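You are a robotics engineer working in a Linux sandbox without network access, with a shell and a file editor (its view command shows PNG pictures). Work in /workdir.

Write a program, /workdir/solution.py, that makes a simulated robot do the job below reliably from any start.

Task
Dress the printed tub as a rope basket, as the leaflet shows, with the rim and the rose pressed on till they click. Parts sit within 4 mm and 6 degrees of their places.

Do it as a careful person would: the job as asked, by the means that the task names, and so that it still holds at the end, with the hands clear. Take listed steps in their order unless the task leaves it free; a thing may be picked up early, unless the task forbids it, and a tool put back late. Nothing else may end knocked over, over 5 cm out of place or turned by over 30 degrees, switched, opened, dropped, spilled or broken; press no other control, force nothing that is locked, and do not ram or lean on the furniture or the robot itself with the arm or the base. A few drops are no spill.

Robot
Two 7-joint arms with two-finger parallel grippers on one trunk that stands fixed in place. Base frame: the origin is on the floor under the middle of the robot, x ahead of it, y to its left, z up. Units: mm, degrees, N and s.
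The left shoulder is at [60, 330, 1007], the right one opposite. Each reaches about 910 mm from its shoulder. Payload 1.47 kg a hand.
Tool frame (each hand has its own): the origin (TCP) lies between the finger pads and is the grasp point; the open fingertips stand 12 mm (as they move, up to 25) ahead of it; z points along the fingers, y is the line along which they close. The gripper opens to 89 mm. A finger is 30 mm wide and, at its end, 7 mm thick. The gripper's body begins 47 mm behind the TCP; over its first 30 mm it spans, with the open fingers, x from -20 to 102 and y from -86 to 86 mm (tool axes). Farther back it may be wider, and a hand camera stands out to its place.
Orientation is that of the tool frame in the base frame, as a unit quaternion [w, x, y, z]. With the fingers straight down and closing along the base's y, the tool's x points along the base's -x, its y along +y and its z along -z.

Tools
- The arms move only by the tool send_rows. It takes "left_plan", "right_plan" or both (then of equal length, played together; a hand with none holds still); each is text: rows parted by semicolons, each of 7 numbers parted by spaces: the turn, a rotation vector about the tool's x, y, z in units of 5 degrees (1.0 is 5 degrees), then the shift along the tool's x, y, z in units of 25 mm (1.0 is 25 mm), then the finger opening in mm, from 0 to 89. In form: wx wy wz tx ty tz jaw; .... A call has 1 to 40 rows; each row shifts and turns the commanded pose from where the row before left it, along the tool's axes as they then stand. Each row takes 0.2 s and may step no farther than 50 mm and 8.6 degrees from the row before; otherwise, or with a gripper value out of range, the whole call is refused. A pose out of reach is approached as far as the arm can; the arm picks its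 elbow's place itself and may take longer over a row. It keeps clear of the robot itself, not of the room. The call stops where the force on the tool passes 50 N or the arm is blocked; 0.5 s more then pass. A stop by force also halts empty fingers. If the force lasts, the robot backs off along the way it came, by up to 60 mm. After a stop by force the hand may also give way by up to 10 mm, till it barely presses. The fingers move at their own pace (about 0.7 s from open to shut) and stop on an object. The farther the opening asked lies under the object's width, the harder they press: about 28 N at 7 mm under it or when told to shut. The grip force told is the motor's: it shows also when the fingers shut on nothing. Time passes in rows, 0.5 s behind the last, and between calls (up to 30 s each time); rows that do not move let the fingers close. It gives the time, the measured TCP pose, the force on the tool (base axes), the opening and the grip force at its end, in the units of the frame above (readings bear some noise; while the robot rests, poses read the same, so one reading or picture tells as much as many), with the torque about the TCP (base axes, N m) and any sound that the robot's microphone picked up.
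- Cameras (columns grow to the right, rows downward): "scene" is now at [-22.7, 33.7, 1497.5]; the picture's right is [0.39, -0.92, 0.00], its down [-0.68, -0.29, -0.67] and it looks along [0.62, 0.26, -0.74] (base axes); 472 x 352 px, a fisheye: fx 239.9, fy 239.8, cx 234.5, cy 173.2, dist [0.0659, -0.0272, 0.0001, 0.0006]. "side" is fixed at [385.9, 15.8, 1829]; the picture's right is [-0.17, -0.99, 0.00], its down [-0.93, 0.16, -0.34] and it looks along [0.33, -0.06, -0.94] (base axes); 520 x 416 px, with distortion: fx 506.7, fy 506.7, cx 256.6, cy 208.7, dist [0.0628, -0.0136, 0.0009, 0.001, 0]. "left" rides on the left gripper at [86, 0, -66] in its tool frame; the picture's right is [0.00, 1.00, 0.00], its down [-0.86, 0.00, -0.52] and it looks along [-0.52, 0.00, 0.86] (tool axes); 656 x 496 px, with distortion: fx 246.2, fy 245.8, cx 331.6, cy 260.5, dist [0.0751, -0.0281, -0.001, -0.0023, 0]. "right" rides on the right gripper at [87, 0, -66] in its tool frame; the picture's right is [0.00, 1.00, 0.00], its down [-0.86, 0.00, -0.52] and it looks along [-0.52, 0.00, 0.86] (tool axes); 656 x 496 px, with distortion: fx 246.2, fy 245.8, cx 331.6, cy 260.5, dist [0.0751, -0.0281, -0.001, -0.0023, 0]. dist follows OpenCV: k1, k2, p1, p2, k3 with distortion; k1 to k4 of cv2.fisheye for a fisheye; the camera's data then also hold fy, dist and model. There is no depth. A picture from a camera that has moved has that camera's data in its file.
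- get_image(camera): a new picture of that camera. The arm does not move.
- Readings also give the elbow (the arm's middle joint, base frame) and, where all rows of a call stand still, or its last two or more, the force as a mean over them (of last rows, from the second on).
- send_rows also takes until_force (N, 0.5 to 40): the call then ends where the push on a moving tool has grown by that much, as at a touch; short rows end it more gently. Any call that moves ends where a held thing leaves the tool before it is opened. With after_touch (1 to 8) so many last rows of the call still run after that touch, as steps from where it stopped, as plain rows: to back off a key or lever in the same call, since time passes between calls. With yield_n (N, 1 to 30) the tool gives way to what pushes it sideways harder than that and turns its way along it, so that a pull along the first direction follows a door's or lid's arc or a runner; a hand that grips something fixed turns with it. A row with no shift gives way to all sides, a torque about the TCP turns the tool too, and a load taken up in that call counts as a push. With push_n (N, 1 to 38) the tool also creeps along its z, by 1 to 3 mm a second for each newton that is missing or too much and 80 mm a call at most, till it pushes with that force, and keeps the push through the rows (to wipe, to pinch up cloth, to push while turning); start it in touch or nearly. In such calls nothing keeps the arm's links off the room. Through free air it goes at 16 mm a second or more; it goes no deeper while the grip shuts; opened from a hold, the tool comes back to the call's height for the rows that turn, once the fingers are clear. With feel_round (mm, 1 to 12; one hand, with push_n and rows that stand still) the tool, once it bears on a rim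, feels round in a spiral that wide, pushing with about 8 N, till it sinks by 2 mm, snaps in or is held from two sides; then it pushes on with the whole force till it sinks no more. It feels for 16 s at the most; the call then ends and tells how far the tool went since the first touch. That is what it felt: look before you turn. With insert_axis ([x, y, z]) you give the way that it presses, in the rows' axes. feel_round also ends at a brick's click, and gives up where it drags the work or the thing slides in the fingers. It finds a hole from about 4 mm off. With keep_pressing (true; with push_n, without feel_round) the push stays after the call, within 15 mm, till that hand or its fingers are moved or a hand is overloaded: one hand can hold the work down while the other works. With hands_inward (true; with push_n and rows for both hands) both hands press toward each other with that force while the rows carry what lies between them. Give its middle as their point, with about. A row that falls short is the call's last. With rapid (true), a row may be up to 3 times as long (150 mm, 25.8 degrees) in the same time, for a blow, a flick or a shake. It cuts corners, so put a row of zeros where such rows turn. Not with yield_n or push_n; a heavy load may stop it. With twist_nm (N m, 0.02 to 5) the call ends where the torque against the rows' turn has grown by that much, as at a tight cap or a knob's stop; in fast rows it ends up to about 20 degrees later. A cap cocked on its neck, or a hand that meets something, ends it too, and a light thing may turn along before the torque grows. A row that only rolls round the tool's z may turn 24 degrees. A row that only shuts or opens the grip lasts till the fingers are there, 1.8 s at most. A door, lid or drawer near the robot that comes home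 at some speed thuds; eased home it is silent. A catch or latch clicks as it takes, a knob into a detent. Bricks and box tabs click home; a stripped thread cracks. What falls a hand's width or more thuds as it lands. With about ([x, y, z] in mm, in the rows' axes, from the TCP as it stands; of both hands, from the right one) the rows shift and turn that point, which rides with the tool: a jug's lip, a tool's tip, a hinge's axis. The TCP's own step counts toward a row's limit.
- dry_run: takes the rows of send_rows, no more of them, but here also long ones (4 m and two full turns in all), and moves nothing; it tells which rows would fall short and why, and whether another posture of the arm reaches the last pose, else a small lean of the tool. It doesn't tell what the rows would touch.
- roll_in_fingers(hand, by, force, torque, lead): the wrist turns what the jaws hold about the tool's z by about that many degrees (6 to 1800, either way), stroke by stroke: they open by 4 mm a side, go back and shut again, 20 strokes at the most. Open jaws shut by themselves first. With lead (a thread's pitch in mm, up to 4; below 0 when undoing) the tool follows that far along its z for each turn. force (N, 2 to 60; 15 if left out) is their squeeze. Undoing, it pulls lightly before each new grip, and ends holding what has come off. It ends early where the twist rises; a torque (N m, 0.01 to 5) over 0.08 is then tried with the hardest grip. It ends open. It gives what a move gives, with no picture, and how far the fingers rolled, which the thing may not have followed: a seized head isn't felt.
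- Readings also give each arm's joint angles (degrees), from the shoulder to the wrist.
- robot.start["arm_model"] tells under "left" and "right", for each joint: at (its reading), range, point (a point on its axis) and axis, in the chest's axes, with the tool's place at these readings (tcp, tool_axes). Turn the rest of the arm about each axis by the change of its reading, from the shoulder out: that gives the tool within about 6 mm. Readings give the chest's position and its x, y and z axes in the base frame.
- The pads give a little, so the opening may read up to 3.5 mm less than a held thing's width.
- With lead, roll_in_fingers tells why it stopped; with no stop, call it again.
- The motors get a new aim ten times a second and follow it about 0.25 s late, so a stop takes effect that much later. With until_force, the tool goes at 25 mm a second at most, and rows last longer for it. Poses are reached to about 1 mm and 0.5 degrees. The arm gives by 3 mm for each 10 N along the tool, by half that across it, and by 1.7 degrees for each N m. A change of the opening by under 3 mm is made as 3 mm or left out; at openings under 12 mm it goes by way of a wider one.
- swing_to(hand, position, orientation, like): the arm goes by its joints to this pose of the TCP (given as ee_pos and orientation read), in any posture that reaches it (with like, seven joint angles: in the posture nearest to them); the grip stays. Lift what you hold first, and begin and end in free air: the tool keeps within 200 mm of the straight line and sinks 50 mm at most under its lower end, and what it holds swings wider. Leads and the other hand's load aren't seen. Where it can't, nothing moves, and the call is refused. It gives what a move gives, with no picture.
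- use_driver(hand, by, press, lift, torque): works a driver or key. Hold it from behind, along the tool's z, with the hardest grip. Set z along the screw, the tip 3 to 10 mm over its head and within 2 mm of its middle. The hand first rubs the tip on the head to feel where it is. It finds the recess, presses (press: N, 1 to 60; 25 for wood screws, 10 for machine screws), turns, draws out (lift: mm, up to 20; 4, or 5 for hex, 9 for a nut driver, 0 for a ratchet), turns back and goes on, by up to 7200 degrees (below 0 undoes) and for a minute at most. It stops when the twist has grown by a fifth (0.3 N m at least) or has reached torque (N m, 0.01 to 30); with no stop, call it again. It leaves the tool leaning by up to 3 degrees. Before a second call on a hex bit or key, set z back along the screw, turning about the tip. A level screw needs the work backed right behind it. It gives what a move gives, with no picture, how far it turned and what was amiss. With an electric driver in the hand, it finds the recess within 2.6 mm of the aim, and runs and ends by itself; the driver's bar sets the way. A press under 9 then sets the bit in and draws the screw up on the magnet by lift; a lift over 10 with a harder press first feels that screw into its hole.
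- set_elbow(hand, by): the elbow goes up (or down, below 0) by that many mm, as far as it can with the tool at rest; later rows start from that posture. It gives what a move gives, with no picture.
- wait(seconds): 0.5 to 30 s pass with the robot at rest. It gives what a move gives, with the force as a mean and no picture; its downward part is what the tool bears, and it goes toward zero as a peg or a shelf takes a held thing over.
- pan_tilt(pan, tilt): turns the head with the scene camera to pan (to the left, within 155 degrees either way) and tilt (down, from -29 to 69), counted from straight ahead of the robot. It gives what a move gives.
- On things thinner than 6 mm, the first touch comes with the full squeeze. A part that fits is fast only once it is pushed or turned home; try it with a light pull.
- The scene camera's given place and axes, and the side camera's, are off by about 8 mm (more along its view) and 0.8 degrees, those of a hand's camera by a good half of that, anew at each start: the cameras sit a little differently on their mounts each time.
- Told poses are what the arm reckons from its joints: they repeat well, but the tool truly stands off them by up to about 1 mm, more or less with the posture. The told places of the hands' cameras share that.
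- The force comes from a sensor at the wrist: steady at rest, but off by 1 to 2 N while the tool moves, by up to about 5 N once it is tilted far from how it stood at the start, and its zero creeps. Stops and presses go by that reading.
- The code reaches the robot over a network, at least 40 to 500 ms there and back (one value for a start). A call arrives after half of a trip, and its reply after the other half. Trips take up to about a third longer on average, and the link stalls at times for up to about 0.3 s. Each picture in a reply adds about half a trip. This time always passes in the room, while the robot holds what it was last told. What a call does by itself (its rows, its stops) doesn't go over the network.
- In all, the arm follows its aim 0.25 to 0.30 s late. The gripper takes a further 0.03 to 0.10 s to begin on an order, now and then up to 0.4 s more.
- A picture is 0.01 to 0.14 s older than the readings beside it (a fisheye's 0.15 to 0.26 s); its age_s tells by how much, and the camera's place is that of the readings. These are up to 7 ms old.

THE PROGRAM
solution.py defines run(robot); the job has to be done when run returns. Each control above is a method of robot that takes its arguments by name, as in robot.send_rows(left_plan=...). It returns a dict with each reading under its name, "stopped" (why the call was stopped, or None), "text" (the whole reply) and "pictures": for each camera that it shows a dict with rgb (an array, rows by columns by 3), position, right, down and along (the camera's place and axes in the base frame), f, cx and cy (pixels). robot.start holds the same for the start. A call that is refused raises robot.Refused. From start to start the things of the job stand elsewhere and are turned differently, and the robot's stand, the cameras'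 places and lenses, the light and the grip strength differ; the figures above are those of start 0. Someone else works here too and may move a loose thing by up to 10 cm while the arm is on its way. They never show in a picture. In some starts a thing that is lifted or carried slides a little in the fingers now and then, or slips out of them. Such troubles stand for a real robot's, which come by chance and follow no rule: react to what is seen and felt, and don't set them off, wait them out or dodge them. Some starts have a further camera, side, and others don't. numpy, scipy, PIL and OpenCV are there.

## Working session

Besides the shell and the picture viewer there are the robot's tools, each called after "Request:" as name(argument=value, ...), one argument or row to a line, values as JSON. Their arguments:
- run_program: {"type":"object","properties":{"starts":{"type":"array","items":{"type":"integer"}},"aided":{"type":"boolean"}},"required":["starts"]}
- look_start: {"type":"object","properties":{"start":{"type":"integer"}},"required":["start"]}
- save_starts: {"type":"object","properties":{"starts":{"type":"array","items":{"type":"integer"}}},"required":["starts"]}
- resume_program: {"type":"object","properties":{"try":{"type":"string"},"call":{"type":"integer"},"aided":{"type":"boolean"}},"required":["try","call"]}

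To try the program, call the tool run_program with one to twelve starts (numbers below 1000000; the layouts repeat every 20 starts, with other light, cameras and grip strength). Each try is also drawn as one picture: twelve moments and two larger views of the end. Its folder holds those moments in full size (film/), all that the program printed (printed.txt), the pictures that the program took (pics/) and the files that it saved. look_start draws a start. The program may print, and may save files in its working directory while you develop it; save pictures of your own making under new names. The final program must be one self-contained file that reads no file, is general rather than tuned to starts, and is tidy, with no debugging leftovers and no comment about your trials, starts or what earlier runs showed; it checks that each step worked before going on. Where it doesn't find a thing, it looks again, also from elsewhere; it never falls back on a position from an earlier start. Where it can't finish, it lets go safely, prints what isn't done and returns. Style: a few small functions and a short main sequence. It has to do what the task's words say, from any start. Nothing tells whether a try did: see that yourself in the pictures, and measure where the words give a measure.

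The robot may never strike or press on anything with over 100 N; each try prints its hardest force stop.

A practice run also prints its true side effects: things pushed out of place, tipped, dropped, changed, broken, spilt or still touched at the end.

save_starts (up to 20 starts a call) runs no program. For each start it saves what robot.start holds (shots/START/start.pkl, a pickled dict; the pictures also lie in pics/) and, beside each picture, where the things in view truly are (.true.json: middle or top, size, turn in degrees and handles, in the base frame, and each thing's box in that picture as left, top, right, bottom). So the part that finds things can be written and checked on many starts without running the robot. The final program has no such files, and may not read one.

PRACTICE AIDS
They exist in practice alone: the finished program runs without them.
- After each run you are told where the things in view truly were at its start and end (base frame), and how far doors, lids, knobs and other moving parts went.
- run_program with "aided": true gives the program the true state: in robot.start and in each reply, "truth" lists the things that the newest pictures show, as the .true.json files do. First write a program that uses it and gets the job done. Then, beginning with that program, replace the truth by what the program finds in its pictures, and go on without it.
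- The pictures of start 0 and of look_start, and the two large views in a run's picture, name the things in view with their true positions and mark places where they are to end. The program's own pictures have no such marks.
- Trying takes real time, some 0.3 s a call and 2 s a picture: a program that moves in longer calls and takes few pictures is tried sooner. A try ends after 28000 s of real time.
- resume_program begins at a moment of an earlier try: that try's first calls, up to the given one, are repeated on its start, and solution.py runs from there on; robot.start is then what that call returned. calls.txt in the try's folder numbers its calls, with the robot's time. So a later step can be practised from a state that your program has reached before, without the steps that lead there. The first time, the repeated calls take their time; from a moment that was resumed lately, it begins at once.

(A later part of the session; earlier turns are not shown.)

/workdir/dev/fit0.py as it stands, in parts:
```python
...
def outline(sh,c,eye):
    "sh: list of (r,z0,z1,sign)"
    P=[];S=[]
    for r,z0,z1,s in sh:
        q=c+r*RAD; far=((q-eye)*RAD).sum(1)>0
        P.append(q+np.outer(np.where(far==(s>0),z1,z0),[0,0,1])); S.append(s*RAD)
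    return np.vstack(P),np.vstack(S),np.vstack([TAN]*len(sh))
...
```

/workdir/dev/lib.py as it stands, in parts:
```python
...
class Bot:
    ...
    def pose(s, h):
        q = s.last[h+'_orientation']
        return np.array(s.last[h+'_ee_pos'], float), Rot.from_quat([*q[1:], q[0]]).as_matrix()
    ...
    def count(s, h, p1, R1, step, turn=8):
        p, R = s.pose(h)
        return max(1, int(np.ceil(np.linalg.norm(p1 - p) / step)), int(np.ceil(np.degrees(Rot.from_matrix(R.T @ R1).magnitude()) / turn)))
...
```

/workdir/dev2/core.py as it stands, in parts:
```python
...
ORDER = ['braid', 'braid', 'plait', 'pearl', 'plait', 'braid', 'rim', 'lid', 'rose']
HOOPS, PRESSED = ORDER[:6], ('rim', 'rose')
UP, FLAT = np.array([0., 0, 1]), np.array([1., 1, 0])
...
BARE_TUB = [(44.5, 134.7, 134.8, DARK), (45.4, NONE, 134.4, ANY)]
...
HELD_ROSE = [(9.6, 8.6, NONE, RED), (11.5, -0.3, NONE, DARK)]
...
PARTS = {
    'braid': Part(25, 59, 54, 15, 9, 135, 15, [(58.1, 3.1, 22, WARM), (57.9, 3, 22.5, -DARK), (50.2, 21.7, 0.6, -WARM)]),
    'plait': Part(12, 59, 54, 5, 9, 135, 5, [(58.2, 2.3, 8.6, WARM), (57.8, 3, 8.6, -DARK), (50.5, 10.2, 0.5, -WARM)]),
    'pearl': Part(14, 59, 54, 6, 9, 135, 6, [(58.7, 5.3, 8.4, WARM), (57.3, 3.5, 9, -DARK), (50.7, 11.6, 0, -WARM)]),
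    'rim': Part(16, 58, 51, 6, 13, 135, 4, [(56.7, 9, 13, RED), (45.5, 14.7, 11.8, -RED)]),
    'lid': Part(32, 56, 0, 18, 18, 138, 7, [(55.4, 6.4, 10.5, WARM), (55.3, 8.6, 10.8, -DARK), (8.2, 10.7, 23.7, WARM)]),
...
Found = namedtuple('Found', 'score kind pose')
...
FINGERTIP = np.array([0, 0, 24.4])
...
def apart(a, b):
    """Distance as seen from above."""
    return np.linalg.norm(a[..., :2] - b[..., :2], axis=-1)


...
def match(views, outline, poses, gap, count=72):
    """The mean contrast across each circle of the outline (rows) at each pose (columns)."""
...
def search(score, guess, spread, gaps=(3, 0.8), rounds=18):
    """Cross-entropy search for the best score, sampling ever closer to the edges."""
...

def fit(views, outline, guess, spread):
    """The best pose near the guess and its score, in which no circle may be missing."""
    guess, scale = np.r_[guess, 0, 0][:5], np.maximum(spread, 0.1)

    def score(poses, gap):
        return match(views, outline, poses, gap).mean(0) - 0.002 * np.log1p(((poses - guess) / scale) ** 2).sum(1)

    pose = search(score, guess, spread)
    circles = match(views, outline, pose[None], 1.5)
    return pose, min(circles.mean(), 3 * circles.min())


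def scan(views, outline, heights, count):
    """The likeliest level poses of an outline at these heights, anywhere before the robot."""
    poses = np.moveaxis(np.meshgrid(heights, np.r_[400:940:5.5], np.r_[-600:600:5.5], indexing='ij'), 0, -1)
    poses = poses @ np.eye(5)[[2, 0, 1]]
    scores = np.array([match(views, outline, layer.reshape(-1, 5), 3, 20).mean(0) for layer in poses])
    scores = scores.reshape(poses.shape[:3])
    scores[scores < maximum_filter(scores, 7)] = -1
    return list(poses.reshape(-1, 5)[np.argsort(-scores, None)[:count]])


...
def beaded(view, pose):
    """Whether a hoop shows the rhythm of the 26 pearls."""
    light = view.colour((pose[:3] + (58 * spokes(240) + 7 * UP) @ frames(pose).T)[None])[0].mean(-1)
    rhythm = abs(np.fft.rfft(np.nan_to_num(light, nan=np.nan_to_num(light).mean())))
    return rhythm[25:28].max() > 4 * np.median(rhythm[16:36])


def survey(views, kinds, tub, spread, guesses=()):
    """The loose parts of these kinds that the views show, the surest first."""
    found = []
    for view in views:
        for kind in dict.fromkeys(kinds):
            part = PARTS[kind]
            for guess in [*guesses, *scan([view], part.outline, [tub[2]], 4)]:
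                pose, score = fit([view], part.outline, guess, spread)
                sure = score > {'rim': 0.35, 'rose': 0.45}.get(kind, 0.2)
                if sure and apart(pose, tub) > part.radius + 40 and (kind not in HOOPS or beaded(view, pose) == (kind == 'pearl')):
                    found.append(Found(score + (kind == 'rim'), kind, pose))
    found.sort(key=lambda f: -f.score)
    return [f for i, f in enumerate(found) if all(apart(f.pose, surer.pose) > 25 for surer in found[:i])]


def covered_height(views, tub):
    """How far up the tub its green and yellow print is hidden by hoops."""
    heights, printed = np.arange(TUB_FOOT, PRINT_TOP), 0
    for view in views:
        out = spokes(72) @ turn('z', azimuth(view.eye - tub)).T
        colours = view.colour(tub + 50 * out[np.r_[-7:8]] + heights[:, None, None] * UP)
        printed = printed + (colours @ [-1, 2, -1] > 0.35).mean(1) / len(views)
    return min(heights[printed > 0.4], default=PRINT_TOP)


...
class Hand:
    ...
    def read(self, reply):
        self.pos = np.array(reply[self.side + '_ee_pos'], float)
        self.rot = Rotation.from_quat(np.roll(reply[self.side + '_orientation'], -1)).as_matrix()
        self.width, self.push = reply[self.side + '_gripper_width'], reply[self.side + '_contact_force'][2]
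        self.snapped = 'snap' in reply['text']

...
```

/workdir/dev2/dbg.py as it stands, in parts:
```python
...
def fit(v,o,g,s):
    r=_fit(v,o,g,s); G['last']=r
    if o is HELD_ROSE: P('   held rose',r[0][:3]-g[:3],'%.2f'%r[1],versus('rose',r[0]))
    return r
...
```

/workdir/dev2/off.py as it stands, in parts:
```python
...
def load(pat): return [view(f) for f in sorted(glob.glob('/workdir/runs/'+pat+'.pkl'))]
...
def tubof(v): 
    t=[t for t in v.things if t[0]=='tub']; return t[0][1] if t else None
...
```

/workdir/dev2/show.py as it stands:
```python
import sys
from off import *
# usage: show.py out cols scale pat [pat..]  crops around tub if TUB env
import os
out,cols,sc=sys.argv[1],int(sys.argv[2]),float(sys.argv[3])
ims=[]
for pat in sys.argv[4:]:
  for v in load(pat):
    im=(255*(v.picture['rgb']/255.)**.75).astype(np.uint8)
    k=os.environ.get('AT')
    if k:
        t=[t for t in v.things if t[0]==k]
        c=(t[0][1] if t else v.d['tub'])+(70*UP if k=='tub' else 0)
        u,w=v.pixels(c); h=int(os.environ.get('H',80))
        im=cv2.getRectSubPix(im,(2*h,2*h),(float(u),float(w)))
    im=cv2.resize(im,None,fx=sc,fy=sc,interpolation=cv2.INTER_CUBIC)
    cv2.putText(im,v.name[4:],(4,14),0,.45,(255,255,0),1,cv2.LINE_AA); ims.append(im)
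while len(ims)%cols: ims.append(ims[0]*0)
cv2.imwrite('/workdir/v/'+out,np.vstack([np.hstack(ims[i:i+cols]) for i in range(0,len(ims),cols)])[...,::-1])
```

View /workdir/v/a.png

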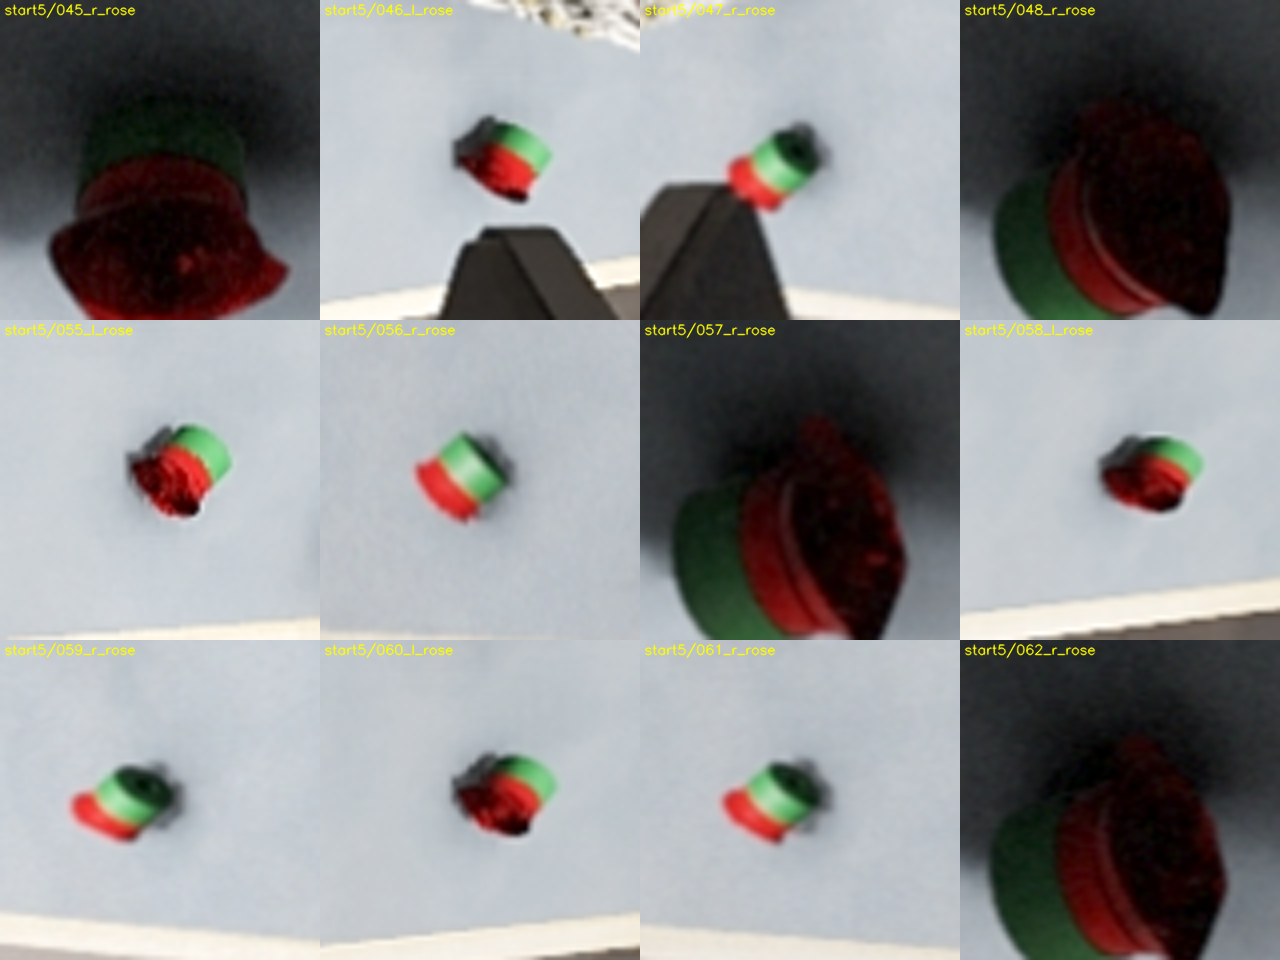

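```bash
cd /workdir/dev2; cat > t4.py <<'E'
from off import *
def pairs(pat):
    V=load(pat); return [(a,b) for a,b in zip(V,V[1:]) if a.d['side']=='left' and b.d['side']=='right' and a.p[2]>1000 and b.p[2]>1000 and a.d['step'] is not None and a.d['step']<6 and tubof(a) is not None]
def hanging(views,kind,tub,low):
    o=PARTS[kind].outline[:2]
    return max((fit(views,o,tub+z*UP,[2,2,8,8,8]) for z in np.arange(low+20,140,20)),key=lambda r:r[1],default=(np.zeros(5),0))
for run in sys.argv[1:]:
  for a,b in pairs(run+'/*'):
    tub=fit([a,b],BARE_TUB,tubof(a),[4,4,0,0,0])[0][:3]
    c=covered_height([a,b],tub); out=[]
    for k in ('plait','braid'):
        p,s=hanging([a,b],k,tub,c); out.append('%s %s %.2f'%(k,p-np.r_[tub,0,0],s))
    print(a.name,c,*out)
E
python t4.py 023_start9 023_start0 | head -24
```

```text
023_start9/005_l_braid 14 plait [-5.3  0.5 91.7  2.9  6.1] 0.17 braid [ 3.1 -3.5 90.4 -1.3 -1.2] 0.17
023_start9/009_l_braid 32 plait [  7.3  -1.5 118.   -0.   -7.1] 0.18 braid [ 11.   -0.7 121.5   0.3 -17.9] 0.21
023_start9/013_l_braid 57 plait [  4.7   0.5 116.2   2.2  -0.1] 0.21 braid [ 11.2  -1.7 120.6  -0.6 -16.9] 0.21
023_start9/016_l_plait 57 plait [ -5.5  -1.8 118.5  -0.1   0. ] 0.22 braid [-2.   9.6 90.6 11.8  2.2] 0.22
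023_start9/020_l_plait 56 plait [ -0.    0.6 108.   16.    2.5] 0.28 braid [ -0.8  -4.6 104.6   7.1   6.1] 0.27
023_start9/024_l_plait 81 plait [  4.6   0.5 115.2   2.7   1.3] 0.20 braid [  9.7   2.1 116.4   3.9  -7.7] 0.19
023_start9/026_l_plait 81 plait [ -1.8  -2.  118.   -0.1   0.9] 0.21 braid [ -2.4   4.9 104.7  -6.5  -0.8] 0.21
023_start9/028_l_plait 81 plait [ -1.7  -2.8 123.7  -4.2   1.1] 0.16 braid [ 2.   4.  96.5  5.  -0.8] 0.18
023_start9/030_l_plait 78 plait [ -1.2  -0.3 114.4   3.    0.3] 0.18 braid [ 10.2  -5.2 115.3   0.1  -8.8] 0.19
023_start9/033_l_plait 80 plait [  5.6   3.1 115.3   2.7   2. ] 0.21 braid [  9.   -4.1 116.8  -4.   -6.8] 0.21
023_start9/035_l_plait 80 plait [ -5.8  -0.2 118.9  -0.1  -0.8] 0.22 braid [ 11.1  -3.2 120.7  -5.2 -11.5] 0.19
023_start9/037_l_plait 81 plait [  8.3   0.4 121.5   1.  -10.8] 0.20 braid [ 11.   -0.4 129.8  -1.4 -36.5] 0.19
023_start9/039_l_plait 81 plait [ -0.6   2.  115.5   2.6   0.4] 0.17 braid [ 10.4  -2.1 116.9   0.   -9.8] 0.20
023_start9/042_l_plait 80 plait [  5.7   0.2 114.6   2.6   1. ] 0.21 braid [ 0.7  9.7 90.6 11.1 -2.7] 0.23
023_start9/044_l_plait 81 plait [ -0.7   3.8 102.6  18.    2.1] 0.22 braid [ -3.6   4.8 104.8  -6.1  -1.3] 0.20
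023_start0/005_l_braid 12 plait [  6.4   0.1 115.9   3.1  -3.5] 0.20 braid [-5.5 -0.8 46.4  2.2  4.4] 0.17
023_start0/009_l_braid 29 plait [-5.   1.3 90.8  3.9  6.3] 0.17 braid [ -5.2   5.1  68.1 -14.1   5.2] 0.17
023_start0/013_l_braid 54 plait [  0.3   2.3 100.9  18.4  -1. ] 0.18 braid [ 1.5  8.7 89.5 11.7  1. ] 0.21
023_start0/017_l_plait 66 plait [  5.7   1.1 115.2   4.2  -1.4] 0.22 braid [ 0.5  8.9 90.1 11.4  0.9] 0.22
023_start0/021_l_pearl 79 plait [  6.3   0.8 114.6   3.7  -1.1] 0.22 braid [-0.4 -2.2 69.5  0.5  3.1] 0.17
023_start0/025_l_plait 91 plait [  5.8   1.3 115.1   3.6  -1. ] 0.20 braid [ 10.7   0.  115.9   2.8  -9.2] 0.18
023_start0/029_l_braid 112 plait [ -1.4   1.4 108.6   8.4  -1.3] 0.20 braid [ -0.7   0.5 125.6   3.2   2.1] 0.06
```

```bash
cd /workdir; for s in 023_start2 023_start8; do grep -v 'stops so far' runs/$s/log.txt | grep -A32 'left the tool' | grep -v 'tub #\|covered' | grep -A16 -B1 "step 4" | cut -c1-210 | head -22; echo; done
```

```text
229 == step 3 pearl in place True 
229 == step 4 plait in place False 
229    survey #25 rim [751. 339.] 1.69 | rose [588. -20.] 0.62 | lid [ 602. -188.] 0.41 | braid [602. 189.] 0.40

258    put_on MISHAP the fingers are empty
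262 == step 4 plait in place False 
262    survey #25 rim [754. 339.] 1.66 | rose [592. -19.] 0.52 | lid [ 602. -188.] 0.40 | braid [754. 189.] 0.39 | braid [ 665. -144.] 0.22
262    choose_grasp MISHAP no plait is in sight and reach
262    put_on MISHAP no plait is in sight and reach
274 == step 4 plait in place False 
274    survey #27 rim [752. 338.] 1.64 | rose [588. -19.] 0.65 | lid [ 604. -190.] 0.44 | braid [753. 189.] 0.38 | plait [ 665.8 -144.7  749.1    0.     0. ] 0.27
274    grasp [ 665.8 -144.7] right -43
290    survey #28 rose [588. -18.] 0.71 | lid [ 602. -189.] 0.53 | plait [ 664.1 -146.9  756.9   -5.     4.5] 0.36 err [-0.9  0.1 -0.1] tilt 8
301    picked 8.8 [-0.2  0.4 -0.5]
315      right [660.8 -15.6 909.6] F 1.1 w 8.8 ['stopped in row 10 (right hand): the force on the tool changed by as much as']
323 == step 4 plait in place True 
323 == step 5 braid in place False 
323    survey #31 rim [752. 338.] 1.65 | rose [590. -19.] 0.65 | lid [ 604. -189.] 0.45 | braid [753.2 188.9 749.1   0.    0. ] 0.41
323    grasp [753.2 188.9] left -27
336    survey #32 braid [751.9 190.2 748.8   0.5  -0.3] 0.40 err [-0.1  0.2 -0.2] tilt 0
345    picked 8.8 [-0.1 -0.4  0.7]
350      left [696.5 182.  944.7] F 0.1 w 0.0 ['heard: thud', 'stopped in row 5 (left hand): the held thing left the tool; the commanded p']
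357    put_on MISHAP the fingers are empty
361 == step 5 braid in place False 
361    survey #34 rim [754. 339.] 1.66 | rose [592. -18.] 0.48 | lid [ 602. -189.] 0.41 | braid [746.7 154.9 748.9   0.    0. ] 0.36
361    grasp [746.7 154.9] left -27
```

```bash
cd /workdir; grep -v 'stops so far' runs/023_start2/log.txt | grep -v 'tub #\|covered' | grep -A18 "^229 == step 4" | cut -c1-210 ; cd dev2; python show.py a.png 2 1 '023_start8/02[4-5]*' '023_start2/02[45]*'
```

```text
229 == step 4 plait in place False 
229    survey #25 rim [751. 339.] 1.69 | rose [588. -20.] 0.62 | lid [ 602. -188.] 0.41 | braid [602. 189.] 0.40
229    choose_grasp MISHAP no plait is in sight and reach
229    put_on MISHAP no plait is in sight and reach
240 == step 4 plait in place False 
240    survey #27 rim [752. 339.] 1.69 | rose [588. -20.] 0.45 | braid [602. 189.] 0.36 | lid [ 602. -187.] 0.34 | braid [ 665. -145.] 0.22
240    choose_grasp MISHAP no plait is in sight and reach
240    put_on MISHAP no plait is in sight and reach
250 == step 4 plait in place False 
250    survey #29 rim [750. 337.] 1.57 | rose [587. -20.] 0.68 | lid [ 602. -190.] 0.47 | braid [602. 189.] 0.46 | plait [ 666.  -145.7  748.9    0.     0. ] 0.24
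250    grasp [ 666.  -145.7] right -43
264    survey #30 rose [588. -19.] 0.72 | lid [ 602. -189.] 0.53 | plait [ 664.1 -148.9  757.9   -4.7    5.3] 0.38 err [-0.9  0.1  0.9] tilt 8
273    picked 8.8 [-0.5 -0.   0.4]
284      right [661.9 -14.  909.8] F 0.8 w 8.8 ['stopped in row 10 (right hand): the force on the tool changed by as much as']
292 == step 4 plait in place True 
292 == step 5 braid in place False 
292    survey #33 rim [750. 337.] 1.57 | rose [587. -20.] 0.67 | braid [601.6 188.9 748.9   0.    0. ] 0.46 | lid [ 602. -189.] 0.45
292    grasp [601.6 188.9] left -27
302    survey #34 rose [ 760. -110.] 0.61 | braid [601.5 190.3 749.   -0.1  -0.5] 0.43 err [-0.5  0.3  0. ] tilt 0
```

View /workdir/v/a.png

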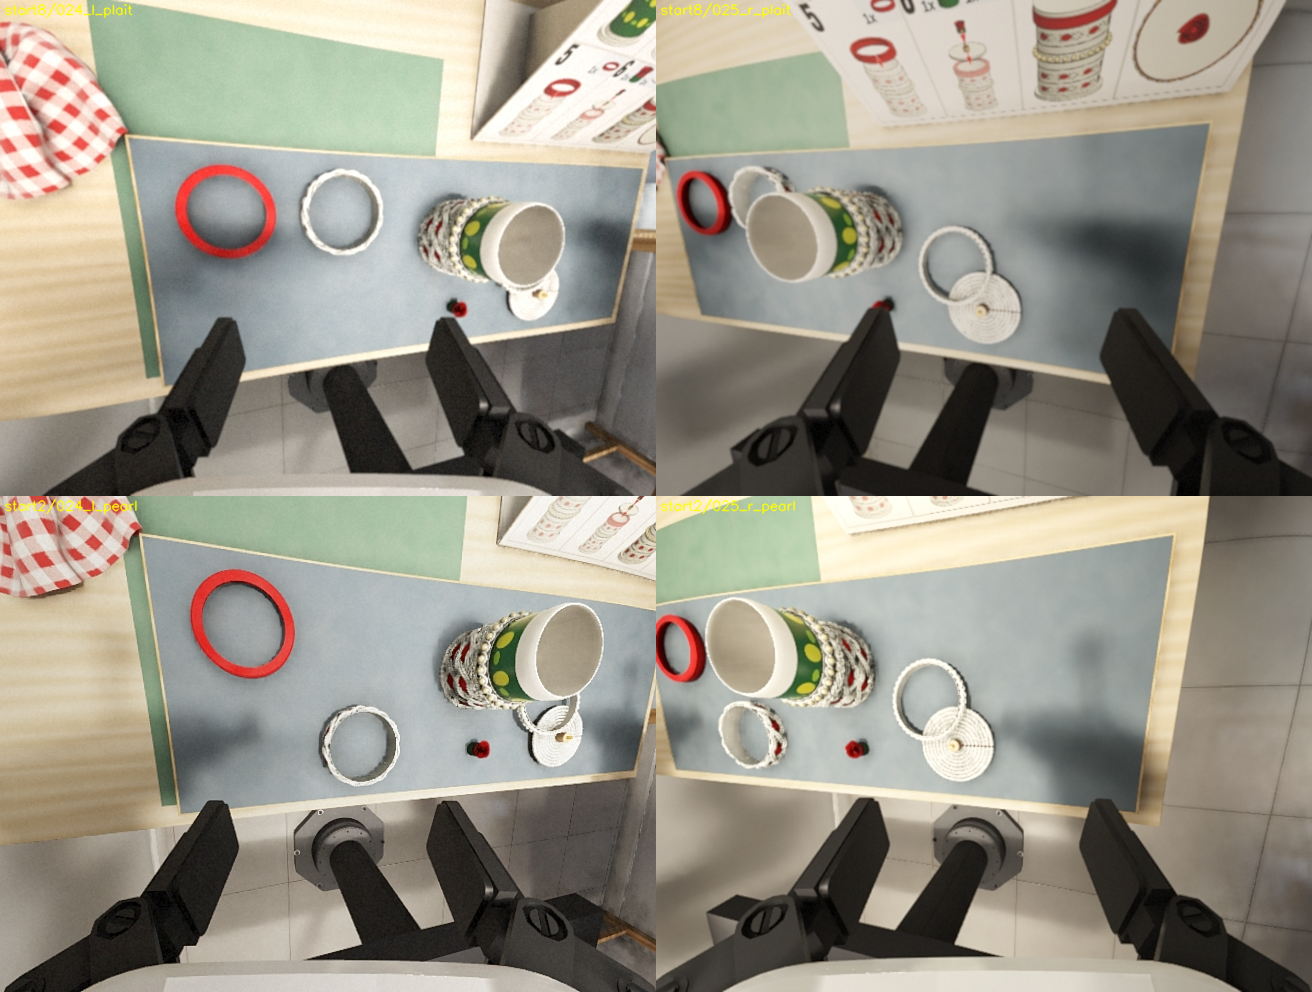

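```bash
cd /workdir/dev2; cat > t5.py <<'E'
from off import *
def pairs(pat):
    V=load(pat); return [(a,b) for a,b in zip(V,V[1:]) if a.d['side']=='left' and b.d['side']=='right' and a.p[2]>1000 and b.p[2]>1000 and a.d['step'] is not None and tubof(a) is not None]
def judge(a,b,F,kinds):
    tub=tubof(a); T=[]
    for t in a.things+b.things:
        if t[0]!='tub' and apart(t[1],tub)>30 and not any(t[0]==u[0] and apart(t[1],u[1])<3 for u in T): T.append(t)
    out=[];E=[]
    for t in T:
        f=[f for f in F if apart(f.pose,t[1])<15]
        if not f: out.append('MISS %s %s t%d'%t)
        elif f[0].kind!=t[0]: out.append('WRONG %s as %s %.2f'%(t[0],f[0].kind,f[0].score))
        else: E.append(np.r_[f[0].pose[:3]-t[1],np.hypot(*f[0].pose[3:])-t[2],f[0].score])
    out+=['FALSE %s %s %.2f'%(f.kind,f.pose,f.score) for f in F if all(apart(f.pose,t[1])>15 for t in T)]
    return out,E
if __name__=='__main__':
  spread=eval(sys.argv[1]); EE=[]; t0=time.time(); n=0
  for run in sys.argv[2:]:
    for a,b in pairs(run):
        kinds=ORDER[a.d['step']:]
        F=survey([a,b],kinds,tubof(a),spread); o,E=judge(a,b,F,kinds); EE+=E; n+=1
        if o: print(a.name,o)
  EE=np.array(EE); print(n,'pairs',(time.time()-t0)/n,'sd',EE.std(0),'max',abs(EE).max(0),'min score %.2f'%EE[:,4].min())
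E
(python t5.py "[5,5,4,4,4]" '023_start8/0[0-3]*' '023_start0/0[0-2]*' > /tmp/o1 &  python t5.py "[5,5,4,4,4]" '023_start2/0[0-3]*' '023_start4/0[0-2]*' > /tmp/o2; wait); cat /tmp/o1 /tmp/o2
```

```text
023_start8/005_l_braid ['WRONG plait as braid 0.50', 'WRONG plait as braid 0.50', 'MISS rose [587. -20. 749.] t0', 'FALSE rose [584.8  -4.2 749.2  41.9   8.4] 0.63', 'FALSE rose [582.7 -64.2 721.2 -45.5   5. ] 0.60']
023_start8/009_l_braid ['WRONG plait as braid 0.49', 'WRONG plait as braid 0.50', 'MISS rose [587. -20. 749.] t0', 'FALSE rose [584.9  -4.1 749.   41.8   8.5] 0.63', 'FALSE rose [580.5 -65.7 714.6 -37.4   7.8] 0.60']
023_start8/013_l_braid ['WRONG plait as braid 0.49', 'WRONG plait as braid 0.50', 'MISS rose [587. -20. 749.] t0', 'FALSE rose [584.8  -2.7 748.9  41.8   8. ] 0.63', 'FALSE rose [588.8 -36.7 746.6 -45.7   3.2] 0.61']
023_start8/017_l_plait ['WRONG plait as braid 0.50', 'MISS rose [587. -20. 749.] t0', 'FALSE rose [583.1   4.5 741.7  42.9   8.4] 0.62', 'FALSE rose [579.9 -68.6 705.1 -20.2   8.5] 0.59', 'FALSE braid [757.4 376.3 739.4  -0.3   0.4] 0.20']
023_start8/021_l_pearl ['WRONG plait as braid 0.50', 'MISS rose [587. -20. 749.] t0', 'FALSE rose [584.8  -2.6 749.9  42.    8.3] 0.62', 'FALSE rose [584.  -54.  726.7 -39.2   6.6] 0.62', 'FALSE braid [758.8 388.2 734.6   0.1   0. ] 0.30']
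023_start8/024_l_plait ['MISS rose [587. -20. 749.] t0', 'FALSE rose [580.5 -41.2 740.  -38.7  18.5] 0.61', 'FALSE rose [ 950.4 -423.6  685.8   -0.9  -19.7] 0.58', 'FALSE braid [753.6 391.8 730.6   0.6   0.5] 0.30']
023_start8/026_l_plait ['FALSE braid [766.  387.6 722.3  -3.    1.7] 0.25']
023_start8/033_l_braid ['MISS rose [587. -20. 749.] t0', 'FALSE rose [571.9 -56.  721.  -31.2  18.6] 0.58', 'FALSE rose [ 950.4 -424.6  684.5   -1.2  -19.5] 0.57']
023_start0/005_l_braid ['WRONG plait as braid 0.55']
023_start0/009_l_braid ['WRONG plait as braid 0.56', 'FALSE braid [755.5 387.4 723.5  -1.3   0.9] 0.31']
023_start0/013_l_braid ['WRONG plait as braid 0.55', 'FALSE rose [580.4 -49.5 732.7 -34.2   2.9] 0.63']
023_start0/017_l_plait ['WRONG plait as braid 0.56', 'FALSE rose [577.6 -46.5 727.7  -8.1  15.2] 0.61']
023_start0/021_l_pearl ['WRONG plait as braid 0.55', 'FALSE rose [578.6 -43.2 728.4  -1.5  12.1] 0.61', 'FALSE braid [756.  386.4 725.3   2.6   0.5] 0.28', 'FALSE braid [ 597.1 -372.4  728.     3.9    0.9] 0.21']
023_start0/025_l_plait ['FALSE rose [579.3 -48.6 726.9 -15.8   7.1] 0.61', 'FALSE braid [754.8 386.1 724.1  -1.2   1.1] 0.31']
16 pairs 8.572879031300545 sd [ 2.2  2.8  4.3 11.9  0.5] max [ 4.  10.  19.3 42.1  1.7] min score 0.27
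023_start2/005_l_braid ['WRONG plait as braid 0.52', 'FALSE rose [583.3 -36.4 748.  -39.8  11. ] 0.66', 'FALSE braid [759.4 388.8 733.1  -0.7   0.4] 0.30']
023_start2/009_l_braid ['WRONG plait as braid 0.52']
023_start2/013_l_braid ['WRONG plait as braid 0.52']
023_start2/016_l_plait ['FALSE braid [ 752.9 -377.5  725.9    4.4    0.9] 0.26']
023_start2/020_l_plait ['MISS rose [587. -20. 749.] t0', 'FALSE rose [585.7 -38.5 740.2 -28.1  -0.4] 0.65', 'FALSE braid [ 756.5 -373.   728.1    5.     1.3] 0.27']
023_start4/005_l_braid ['FALSE rose [582.9 -46.8 738.  -36.3  12.4] 0.63', 'FALSE plait [758.3 386.7 730.7  -1.    0.4] 0.20']
023_start4/009_l_braid ['FALSE rose [584.2 -46.7 738.3 -36.6   9.1] 0.63']
023_start4/012_l_braid ['FALSE braid [ 756.  -367.   731.2    5.1    0.6] 0.23']
023_start4/016_l_braid ['FALSE rose [583.9 -44.7 737.3 -32.9  11.3] 0.62']
023_start4/020_l_plait ['FALSE rose [585.3 -40.3 742.3 -36.2   8. ] 0.64']
023_start4/027_l_pearl ['FALSE braid [ 598.4 -368.3  730.     3.8    0.1] 0.24']
17 pairs 8.974429593366736 sd [ 1.4  3.7  5.7 13.2  0.5] max [ 7.9 14.3 38.3 48.   1.7] min score 0.27
```

```bash
cd /workdir/dev2; cp core.py core_v1.py; python - <<'E'
s=open('core.py').read()
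a=s.index('def fit('); b=s.index('def scan(')
s=s[:a]+'''def fit(views, outline, guess, spread):
    """The best pose near the guess and its score, in which no circle may be missing.

    The z of the guess is that of the lowest point, so that a tilt lifts the middle."""
    guess, scale = np.r_[guess, 0, 0][:5], np.maximum(spread, 0.1)

    def rested(poses):
        return poses + outline[0][0] * np.sin(np.radians(np.hypot(poses[:, 3:4], poses[:, 4:]))) * np.eye(5)[2]

    def score(poses, gap):
        return match(views, outline, rested(poses), gap).mean(0) - 0.002 * np.log1p(((poses - guess) / scale) ** 2).sum(1)

    pose = rested(search(score, guess, spread)[None])
    circles = match(views, outline, pose, 1.5)
    return pose[0], min(circles.mean(), 3 * circles.min())


'''+s[b:]
a=s.index('def survey('); b=s.index('def covered_height(')
s=s[:a]+'''def survey(views, kinds, tub, give=0, guesses=()):
    """The loose parts of these kinds that the views show, the surest first."""
    found, kept = [], []
    for view, kind in product(views, dict.fromkeys(kinds)):
        part, tilt = PARTS[kind], 4 * (kind != 'rose')
        for guess in [*guesses, *scan([view], part.outline, [tub[2]], 4)]:
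            pose, score = fit([view], part.outline, guess, [5, 5, give, tilt, tilt])
            sure = score > {'rim': 0.35, 'rose': 0.45}.get(kind, 0.2)
            if sure and apart(pose, tub) > part.radius + 40 and (kind not in HOOPS or beaded(view, pose) == (kind == 'pearl')):
                found.append(Found(score + (kind == 'rim'), kind, pose))
    for new in sorted(found, key=lambda f: -f.score):
        if all(apart(new.pose, f.pose) > 25 for f in kept) and sum(f.kind == new.kind for f in kept) < kinds.count(new.kind):
            kept.append(new)
    return kept


'''+s[b:]
open('core.py','w').write(s)
E
(python t5.py 0 '023_start8/0[0-3]*' '023_start0/0[0-2]*' > /tmp/o1 &  python t5.py 0 '023_start2/0[0-3]*' '023_start4/0[0-2]*' > /tmp/o2; wait); cat /tmp/o1 /tmp/o2
```

```text
16 pairs 7.327223241329193 sd [2.1 1.9 1.2 1.2 0.4] max [4.7 5.2 4.1 4.  1.7] min score 0.27
17 pairs 7.720895640990314 sd [1.  1.6 0.9 0.9 0.4] max [3.2 4.3 3.6 3.6 1.7] min score 0.27
```

```bash
cd /workdir/dev2; cat > t6.py <<'E'
from off import *
held=lambda R:-R.T@(np.array([0,0,6])-R@FINGERTIP)
V=[v for v in load('02[2-7]*/*_r_*') if v.d['step']==8 and 25<v.width<36]
for v in V:
    g=v.p+v.R@held(v.R); t=[t for t in v.things if t[0]=='rose'][0]
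    a=fit([v],HELD_ROSE,g,[1.5,1.5,0,0,0]); b=fit([v],HELD_ROSE,g,[1.5,1.5,0,4,4])
    print(v.name,v.width,t[2],a[0][:3]-g,'%.2f'%a[1],b[0]-np.r_[g,0,0],'%.2f'%b[1])
E
python t6.py
```

```text
022_start1/061_r_rose 31.3 1 [-1.6 -0.  -0. ] 0.77 [-1.7  0.1  0.2  1.1 -0.3] 0.77
022_start1/062_r_rose 31.3 1 [-1.6  0.2 -0. ] 0.77 [-1.6  0.4  0.3  1.3 -1. ] 0.77
023_start0/043_r_rose 31.3 1 [ 0.3 -0.2  0. ] 0.79 [ 0.4 -0.2  0.2 -0.1 -1.2] 0.79
023_start0/044_r_rose 30.4 12 [ 1.7  1.6 -0. ] 0.75 [-0.   2.8  1.4  8.4 -1.5] 0.77
023_start0/045_r_rose 30.4 11 [ 1.8  1.8 -0. ] 0.76 [ 0.3  3.   1.2  7.3 -1.4] 0.78
023_start0/046_r_rose 30.4 11 [1.8 1.8 0. ] 0.75 [ 0.2  2.8  1.2  7.2 -1.5] 0.77
023_start0/047_r_rose 30.4 11 [ 1.7  1.6 -0. ] 0.75 [-0.   3.   1.4  8.5 -1. ] 0.77
023_start0/048_r_rose 30.4 11 [ 1.7  1.8 -0. ] 0.75 [ 0.1  2.9  1.4  8.4 -1.8] 0.77
023_start0/052_r_rose 30.9 0 [-0.5 -0.  -0. ] 0.79 [-0.3 -0.   0.4 -0.4 -2.6] 0.79
023_start2/050_r_rose 31.2 1 [-0.2  0.2  0. ] 0.78 [-0.1 -0.1  0.3 -1.1 -1.7] 0.78
023_start4/049_r_rose 31.2 0 [ 0.1  0.1 -0. ] 0.78 [-0.9  0.1  0.3 -0.6  1.8] 0.78
023_start5/049_r_rose 33.4 80 [ 4.7  0.3 -0. ] 0.38 [  3.9   4.    7.3   8.6 -49. ] 0.54
023_start5/050_r_rose 33.4 80 [5.4 0.5 0. ] 0.42 [  3.4   3.8   7.6   7.1 -51.6] 0.56
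023_start5/051_r_rose 33.4 80 [ 6.2  1.4 -0. ] 0.37 [  4.2   4.3   7.1  12.1 -45.8] 0.54
023_start5/052_r_rose 33.4 80 [6.  1.5 0. ] 0.29 [  6.9   0.8   8.3  -4.8 -59.6] 0.63
023_start5/053_r_rose 33.4 80 [ 9.8  3.2 -0. ] 0.27 [  4.7   4.9   6.2  20.9 -34.7] 0.54
023_start5/054_r_rose 33.4 80 [5.8 1.2 0. ] 0.37 [  3.1   4.9   5.6  26.8 -24.1] 0.54
023_start8/054_r_rose 31.1 1 [0.5 0.5 0. ] 0.77 [ 0.4  0.3  0.3 -1.3 -1.2] 0.77
024_start0/001_r_rose 31.3 1 [ 0.3 -0.1  0. ] 0.78 [ 0.4 -0.1  0.2  0.1 -1.3] 0.78
024_start0/002_r_rose 30.4 12 [1.8 1.9 0. ] 0.67 [0.1 2.8 1.  6.  0.4] 0.69
024_start0/003_r_rose 30.0 11 [1.6 1.7 0. ] 0.70 [-0.3  2.9  1.4  8.3 -0.2] 0.72
025_start1/001_r_rose 31.3 1 [-1.7 -0.  -0. ] 0.75 [-1.8  0.1  0.2  1.1 -0.8] 0.75
025_start1/002_r_rose 31.3 1 [-1.4  0.6  0. ] 0.66 [-1.8  0.   0.2 -1.3 -0.1] 0.65
025_start1/003_r_rose 31.3 1 [-1.4  0.6  0. ] 0.65 [-1.5 -0.3  0.5 -2.3 -1.6] 0.65
026_start2/001_r_rose 31.2 1 [-0.2  0.1 -0. ] 0.78 [-0.1  0.2  0.4  0.9 -1.9] 0.78
026_start2/002_r_rose 31.2 1 [ 0.1  0.3 -0. ] 0.66 [ 0.1  0.4  0.3  1.1 -1.4] 0.67
026_start2/003_r_rose 31.2 1 [ 0.2  0.2 -0. ] 0.65 [ 0.3  0.2  0.4 -0.9 -2.1] 0.65
027_start8/001_r_rose 31.1 1 [0.5 0.5 0. ] 0.77 [ 0.5  0.3  0.3 -1.2 -1.3] 0.77
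027_start8/002_r_rose 31.1 1 [ 0.3  0.4 -0. ] 0.71 [-0.1 -0.   0.3 -1.7  0.2] 0.71
027_start8/003_r_rose 31.1 1 [ 0.6  0.5 -0. ] 0.68 [ 0.2  0.1  0.3 -1.6 -0. ] 0.68
```

```bash
cd /workdir; sed -n 225,246p runs/023_start0/calls.txt | cut -c1-150; grep -v 'stops so far' runs/023_start0/log.txt | awk '$1>=430 && $1<=456' | cut -c1-150; grep -h "press \|snap" runs/023*/log.txt runs/022*/log.txt | cut -c1-120; cat runs/023_start0/printed.txt | tail -5
```

```text
225 427.4 s send_rows
226 430.1 s send_rows
227 431.5 s send_rows
228 433.0 s send_rows
229 434.4 s send_rows
230 435.8 s send_rows
231 437.2 s send_rows
232 438.7 s send_rows
233 440.1 s send_rows
234 441.5 s send_rows
235 442.9 s send_rows
236 444.3 s send_rows
237 446.2 s send_rows
238 447.7 s send_rows
239 449.1 s send_rows
240 450.5 s send_rows
241 453.7 s send_rows
242 455.2 s send_rows
243 457.2 s send_rows
244 459.2 s send_rows
245 460.2 s send_rows
246 464.4 s send_rows
430      right [706.7  -4.7 935.9] F 0.0 w 30.0 ['stopped in row 10 (right hand): the force on the tool changed by as much as']
454    press False [712.5  -0.9 975.4]
455    seat MISHAP the rose does not go on
324      left [722.   -3.6 902.2] F 22.7 w 89.2 ['heard: snap']
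325    press True [721.7  -3.2 902.7]
454    press False [712.5  -0.9 975.4]
509      right [710.   -0.6 934. ] F 15.7 w 30.9 ['heard: snap', 'stops so far: 1']
511    press True [709.8  -0.8 934.7]
382      left [725.1  -2.  902.1] F 22.5 w 89.2 ['heard: snap']
384    press True [724.9  -2.2 903. ]
459      right [707.8   1.7 934.8] F 19.1 w 31.2 ['heard: snap']
461    press True [706.7   1.3 936. ]
441      left [723.7  -3.9 902.3] F 21.1 w 89.2 ['heard: snap']
444    press True [723.3  -3.8 903.2]
530      right [706.1  -4.8 933.9] F 17.4 w 31.2 ['heard: snap']
532    press True [706.3  -4.6 934.2]
348      left [724.3  -2.4 902.2] F 23.2 w 89.3 ['heard: snap']
349    press True [725.3  -2.1 902.8]
504    press False [708.1   0.5 974.2]
504      left [724.9  -3.7 902.3] F 20.3 w 89.2 ['heard: snap']
506    press True [724.8  -3.5 902.9]
595      right [706.9   1.5 933.1] F 17.5 w 31.1 ['heard: snap']
596    press True [707.    1.7 934.2]
302      left [724.   -2.8 901.2] F 21.9 w 89.2 ['heard: snap']
304    press True [723.3  -2.4 902.5]
390      right [710.6   0.1 934.6] F 18.1 w 31.3 ['heard: snap']
392    press True [709.4   0.2 935.9]
Trying again: the rose does not go on
The basket is dressed.
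```

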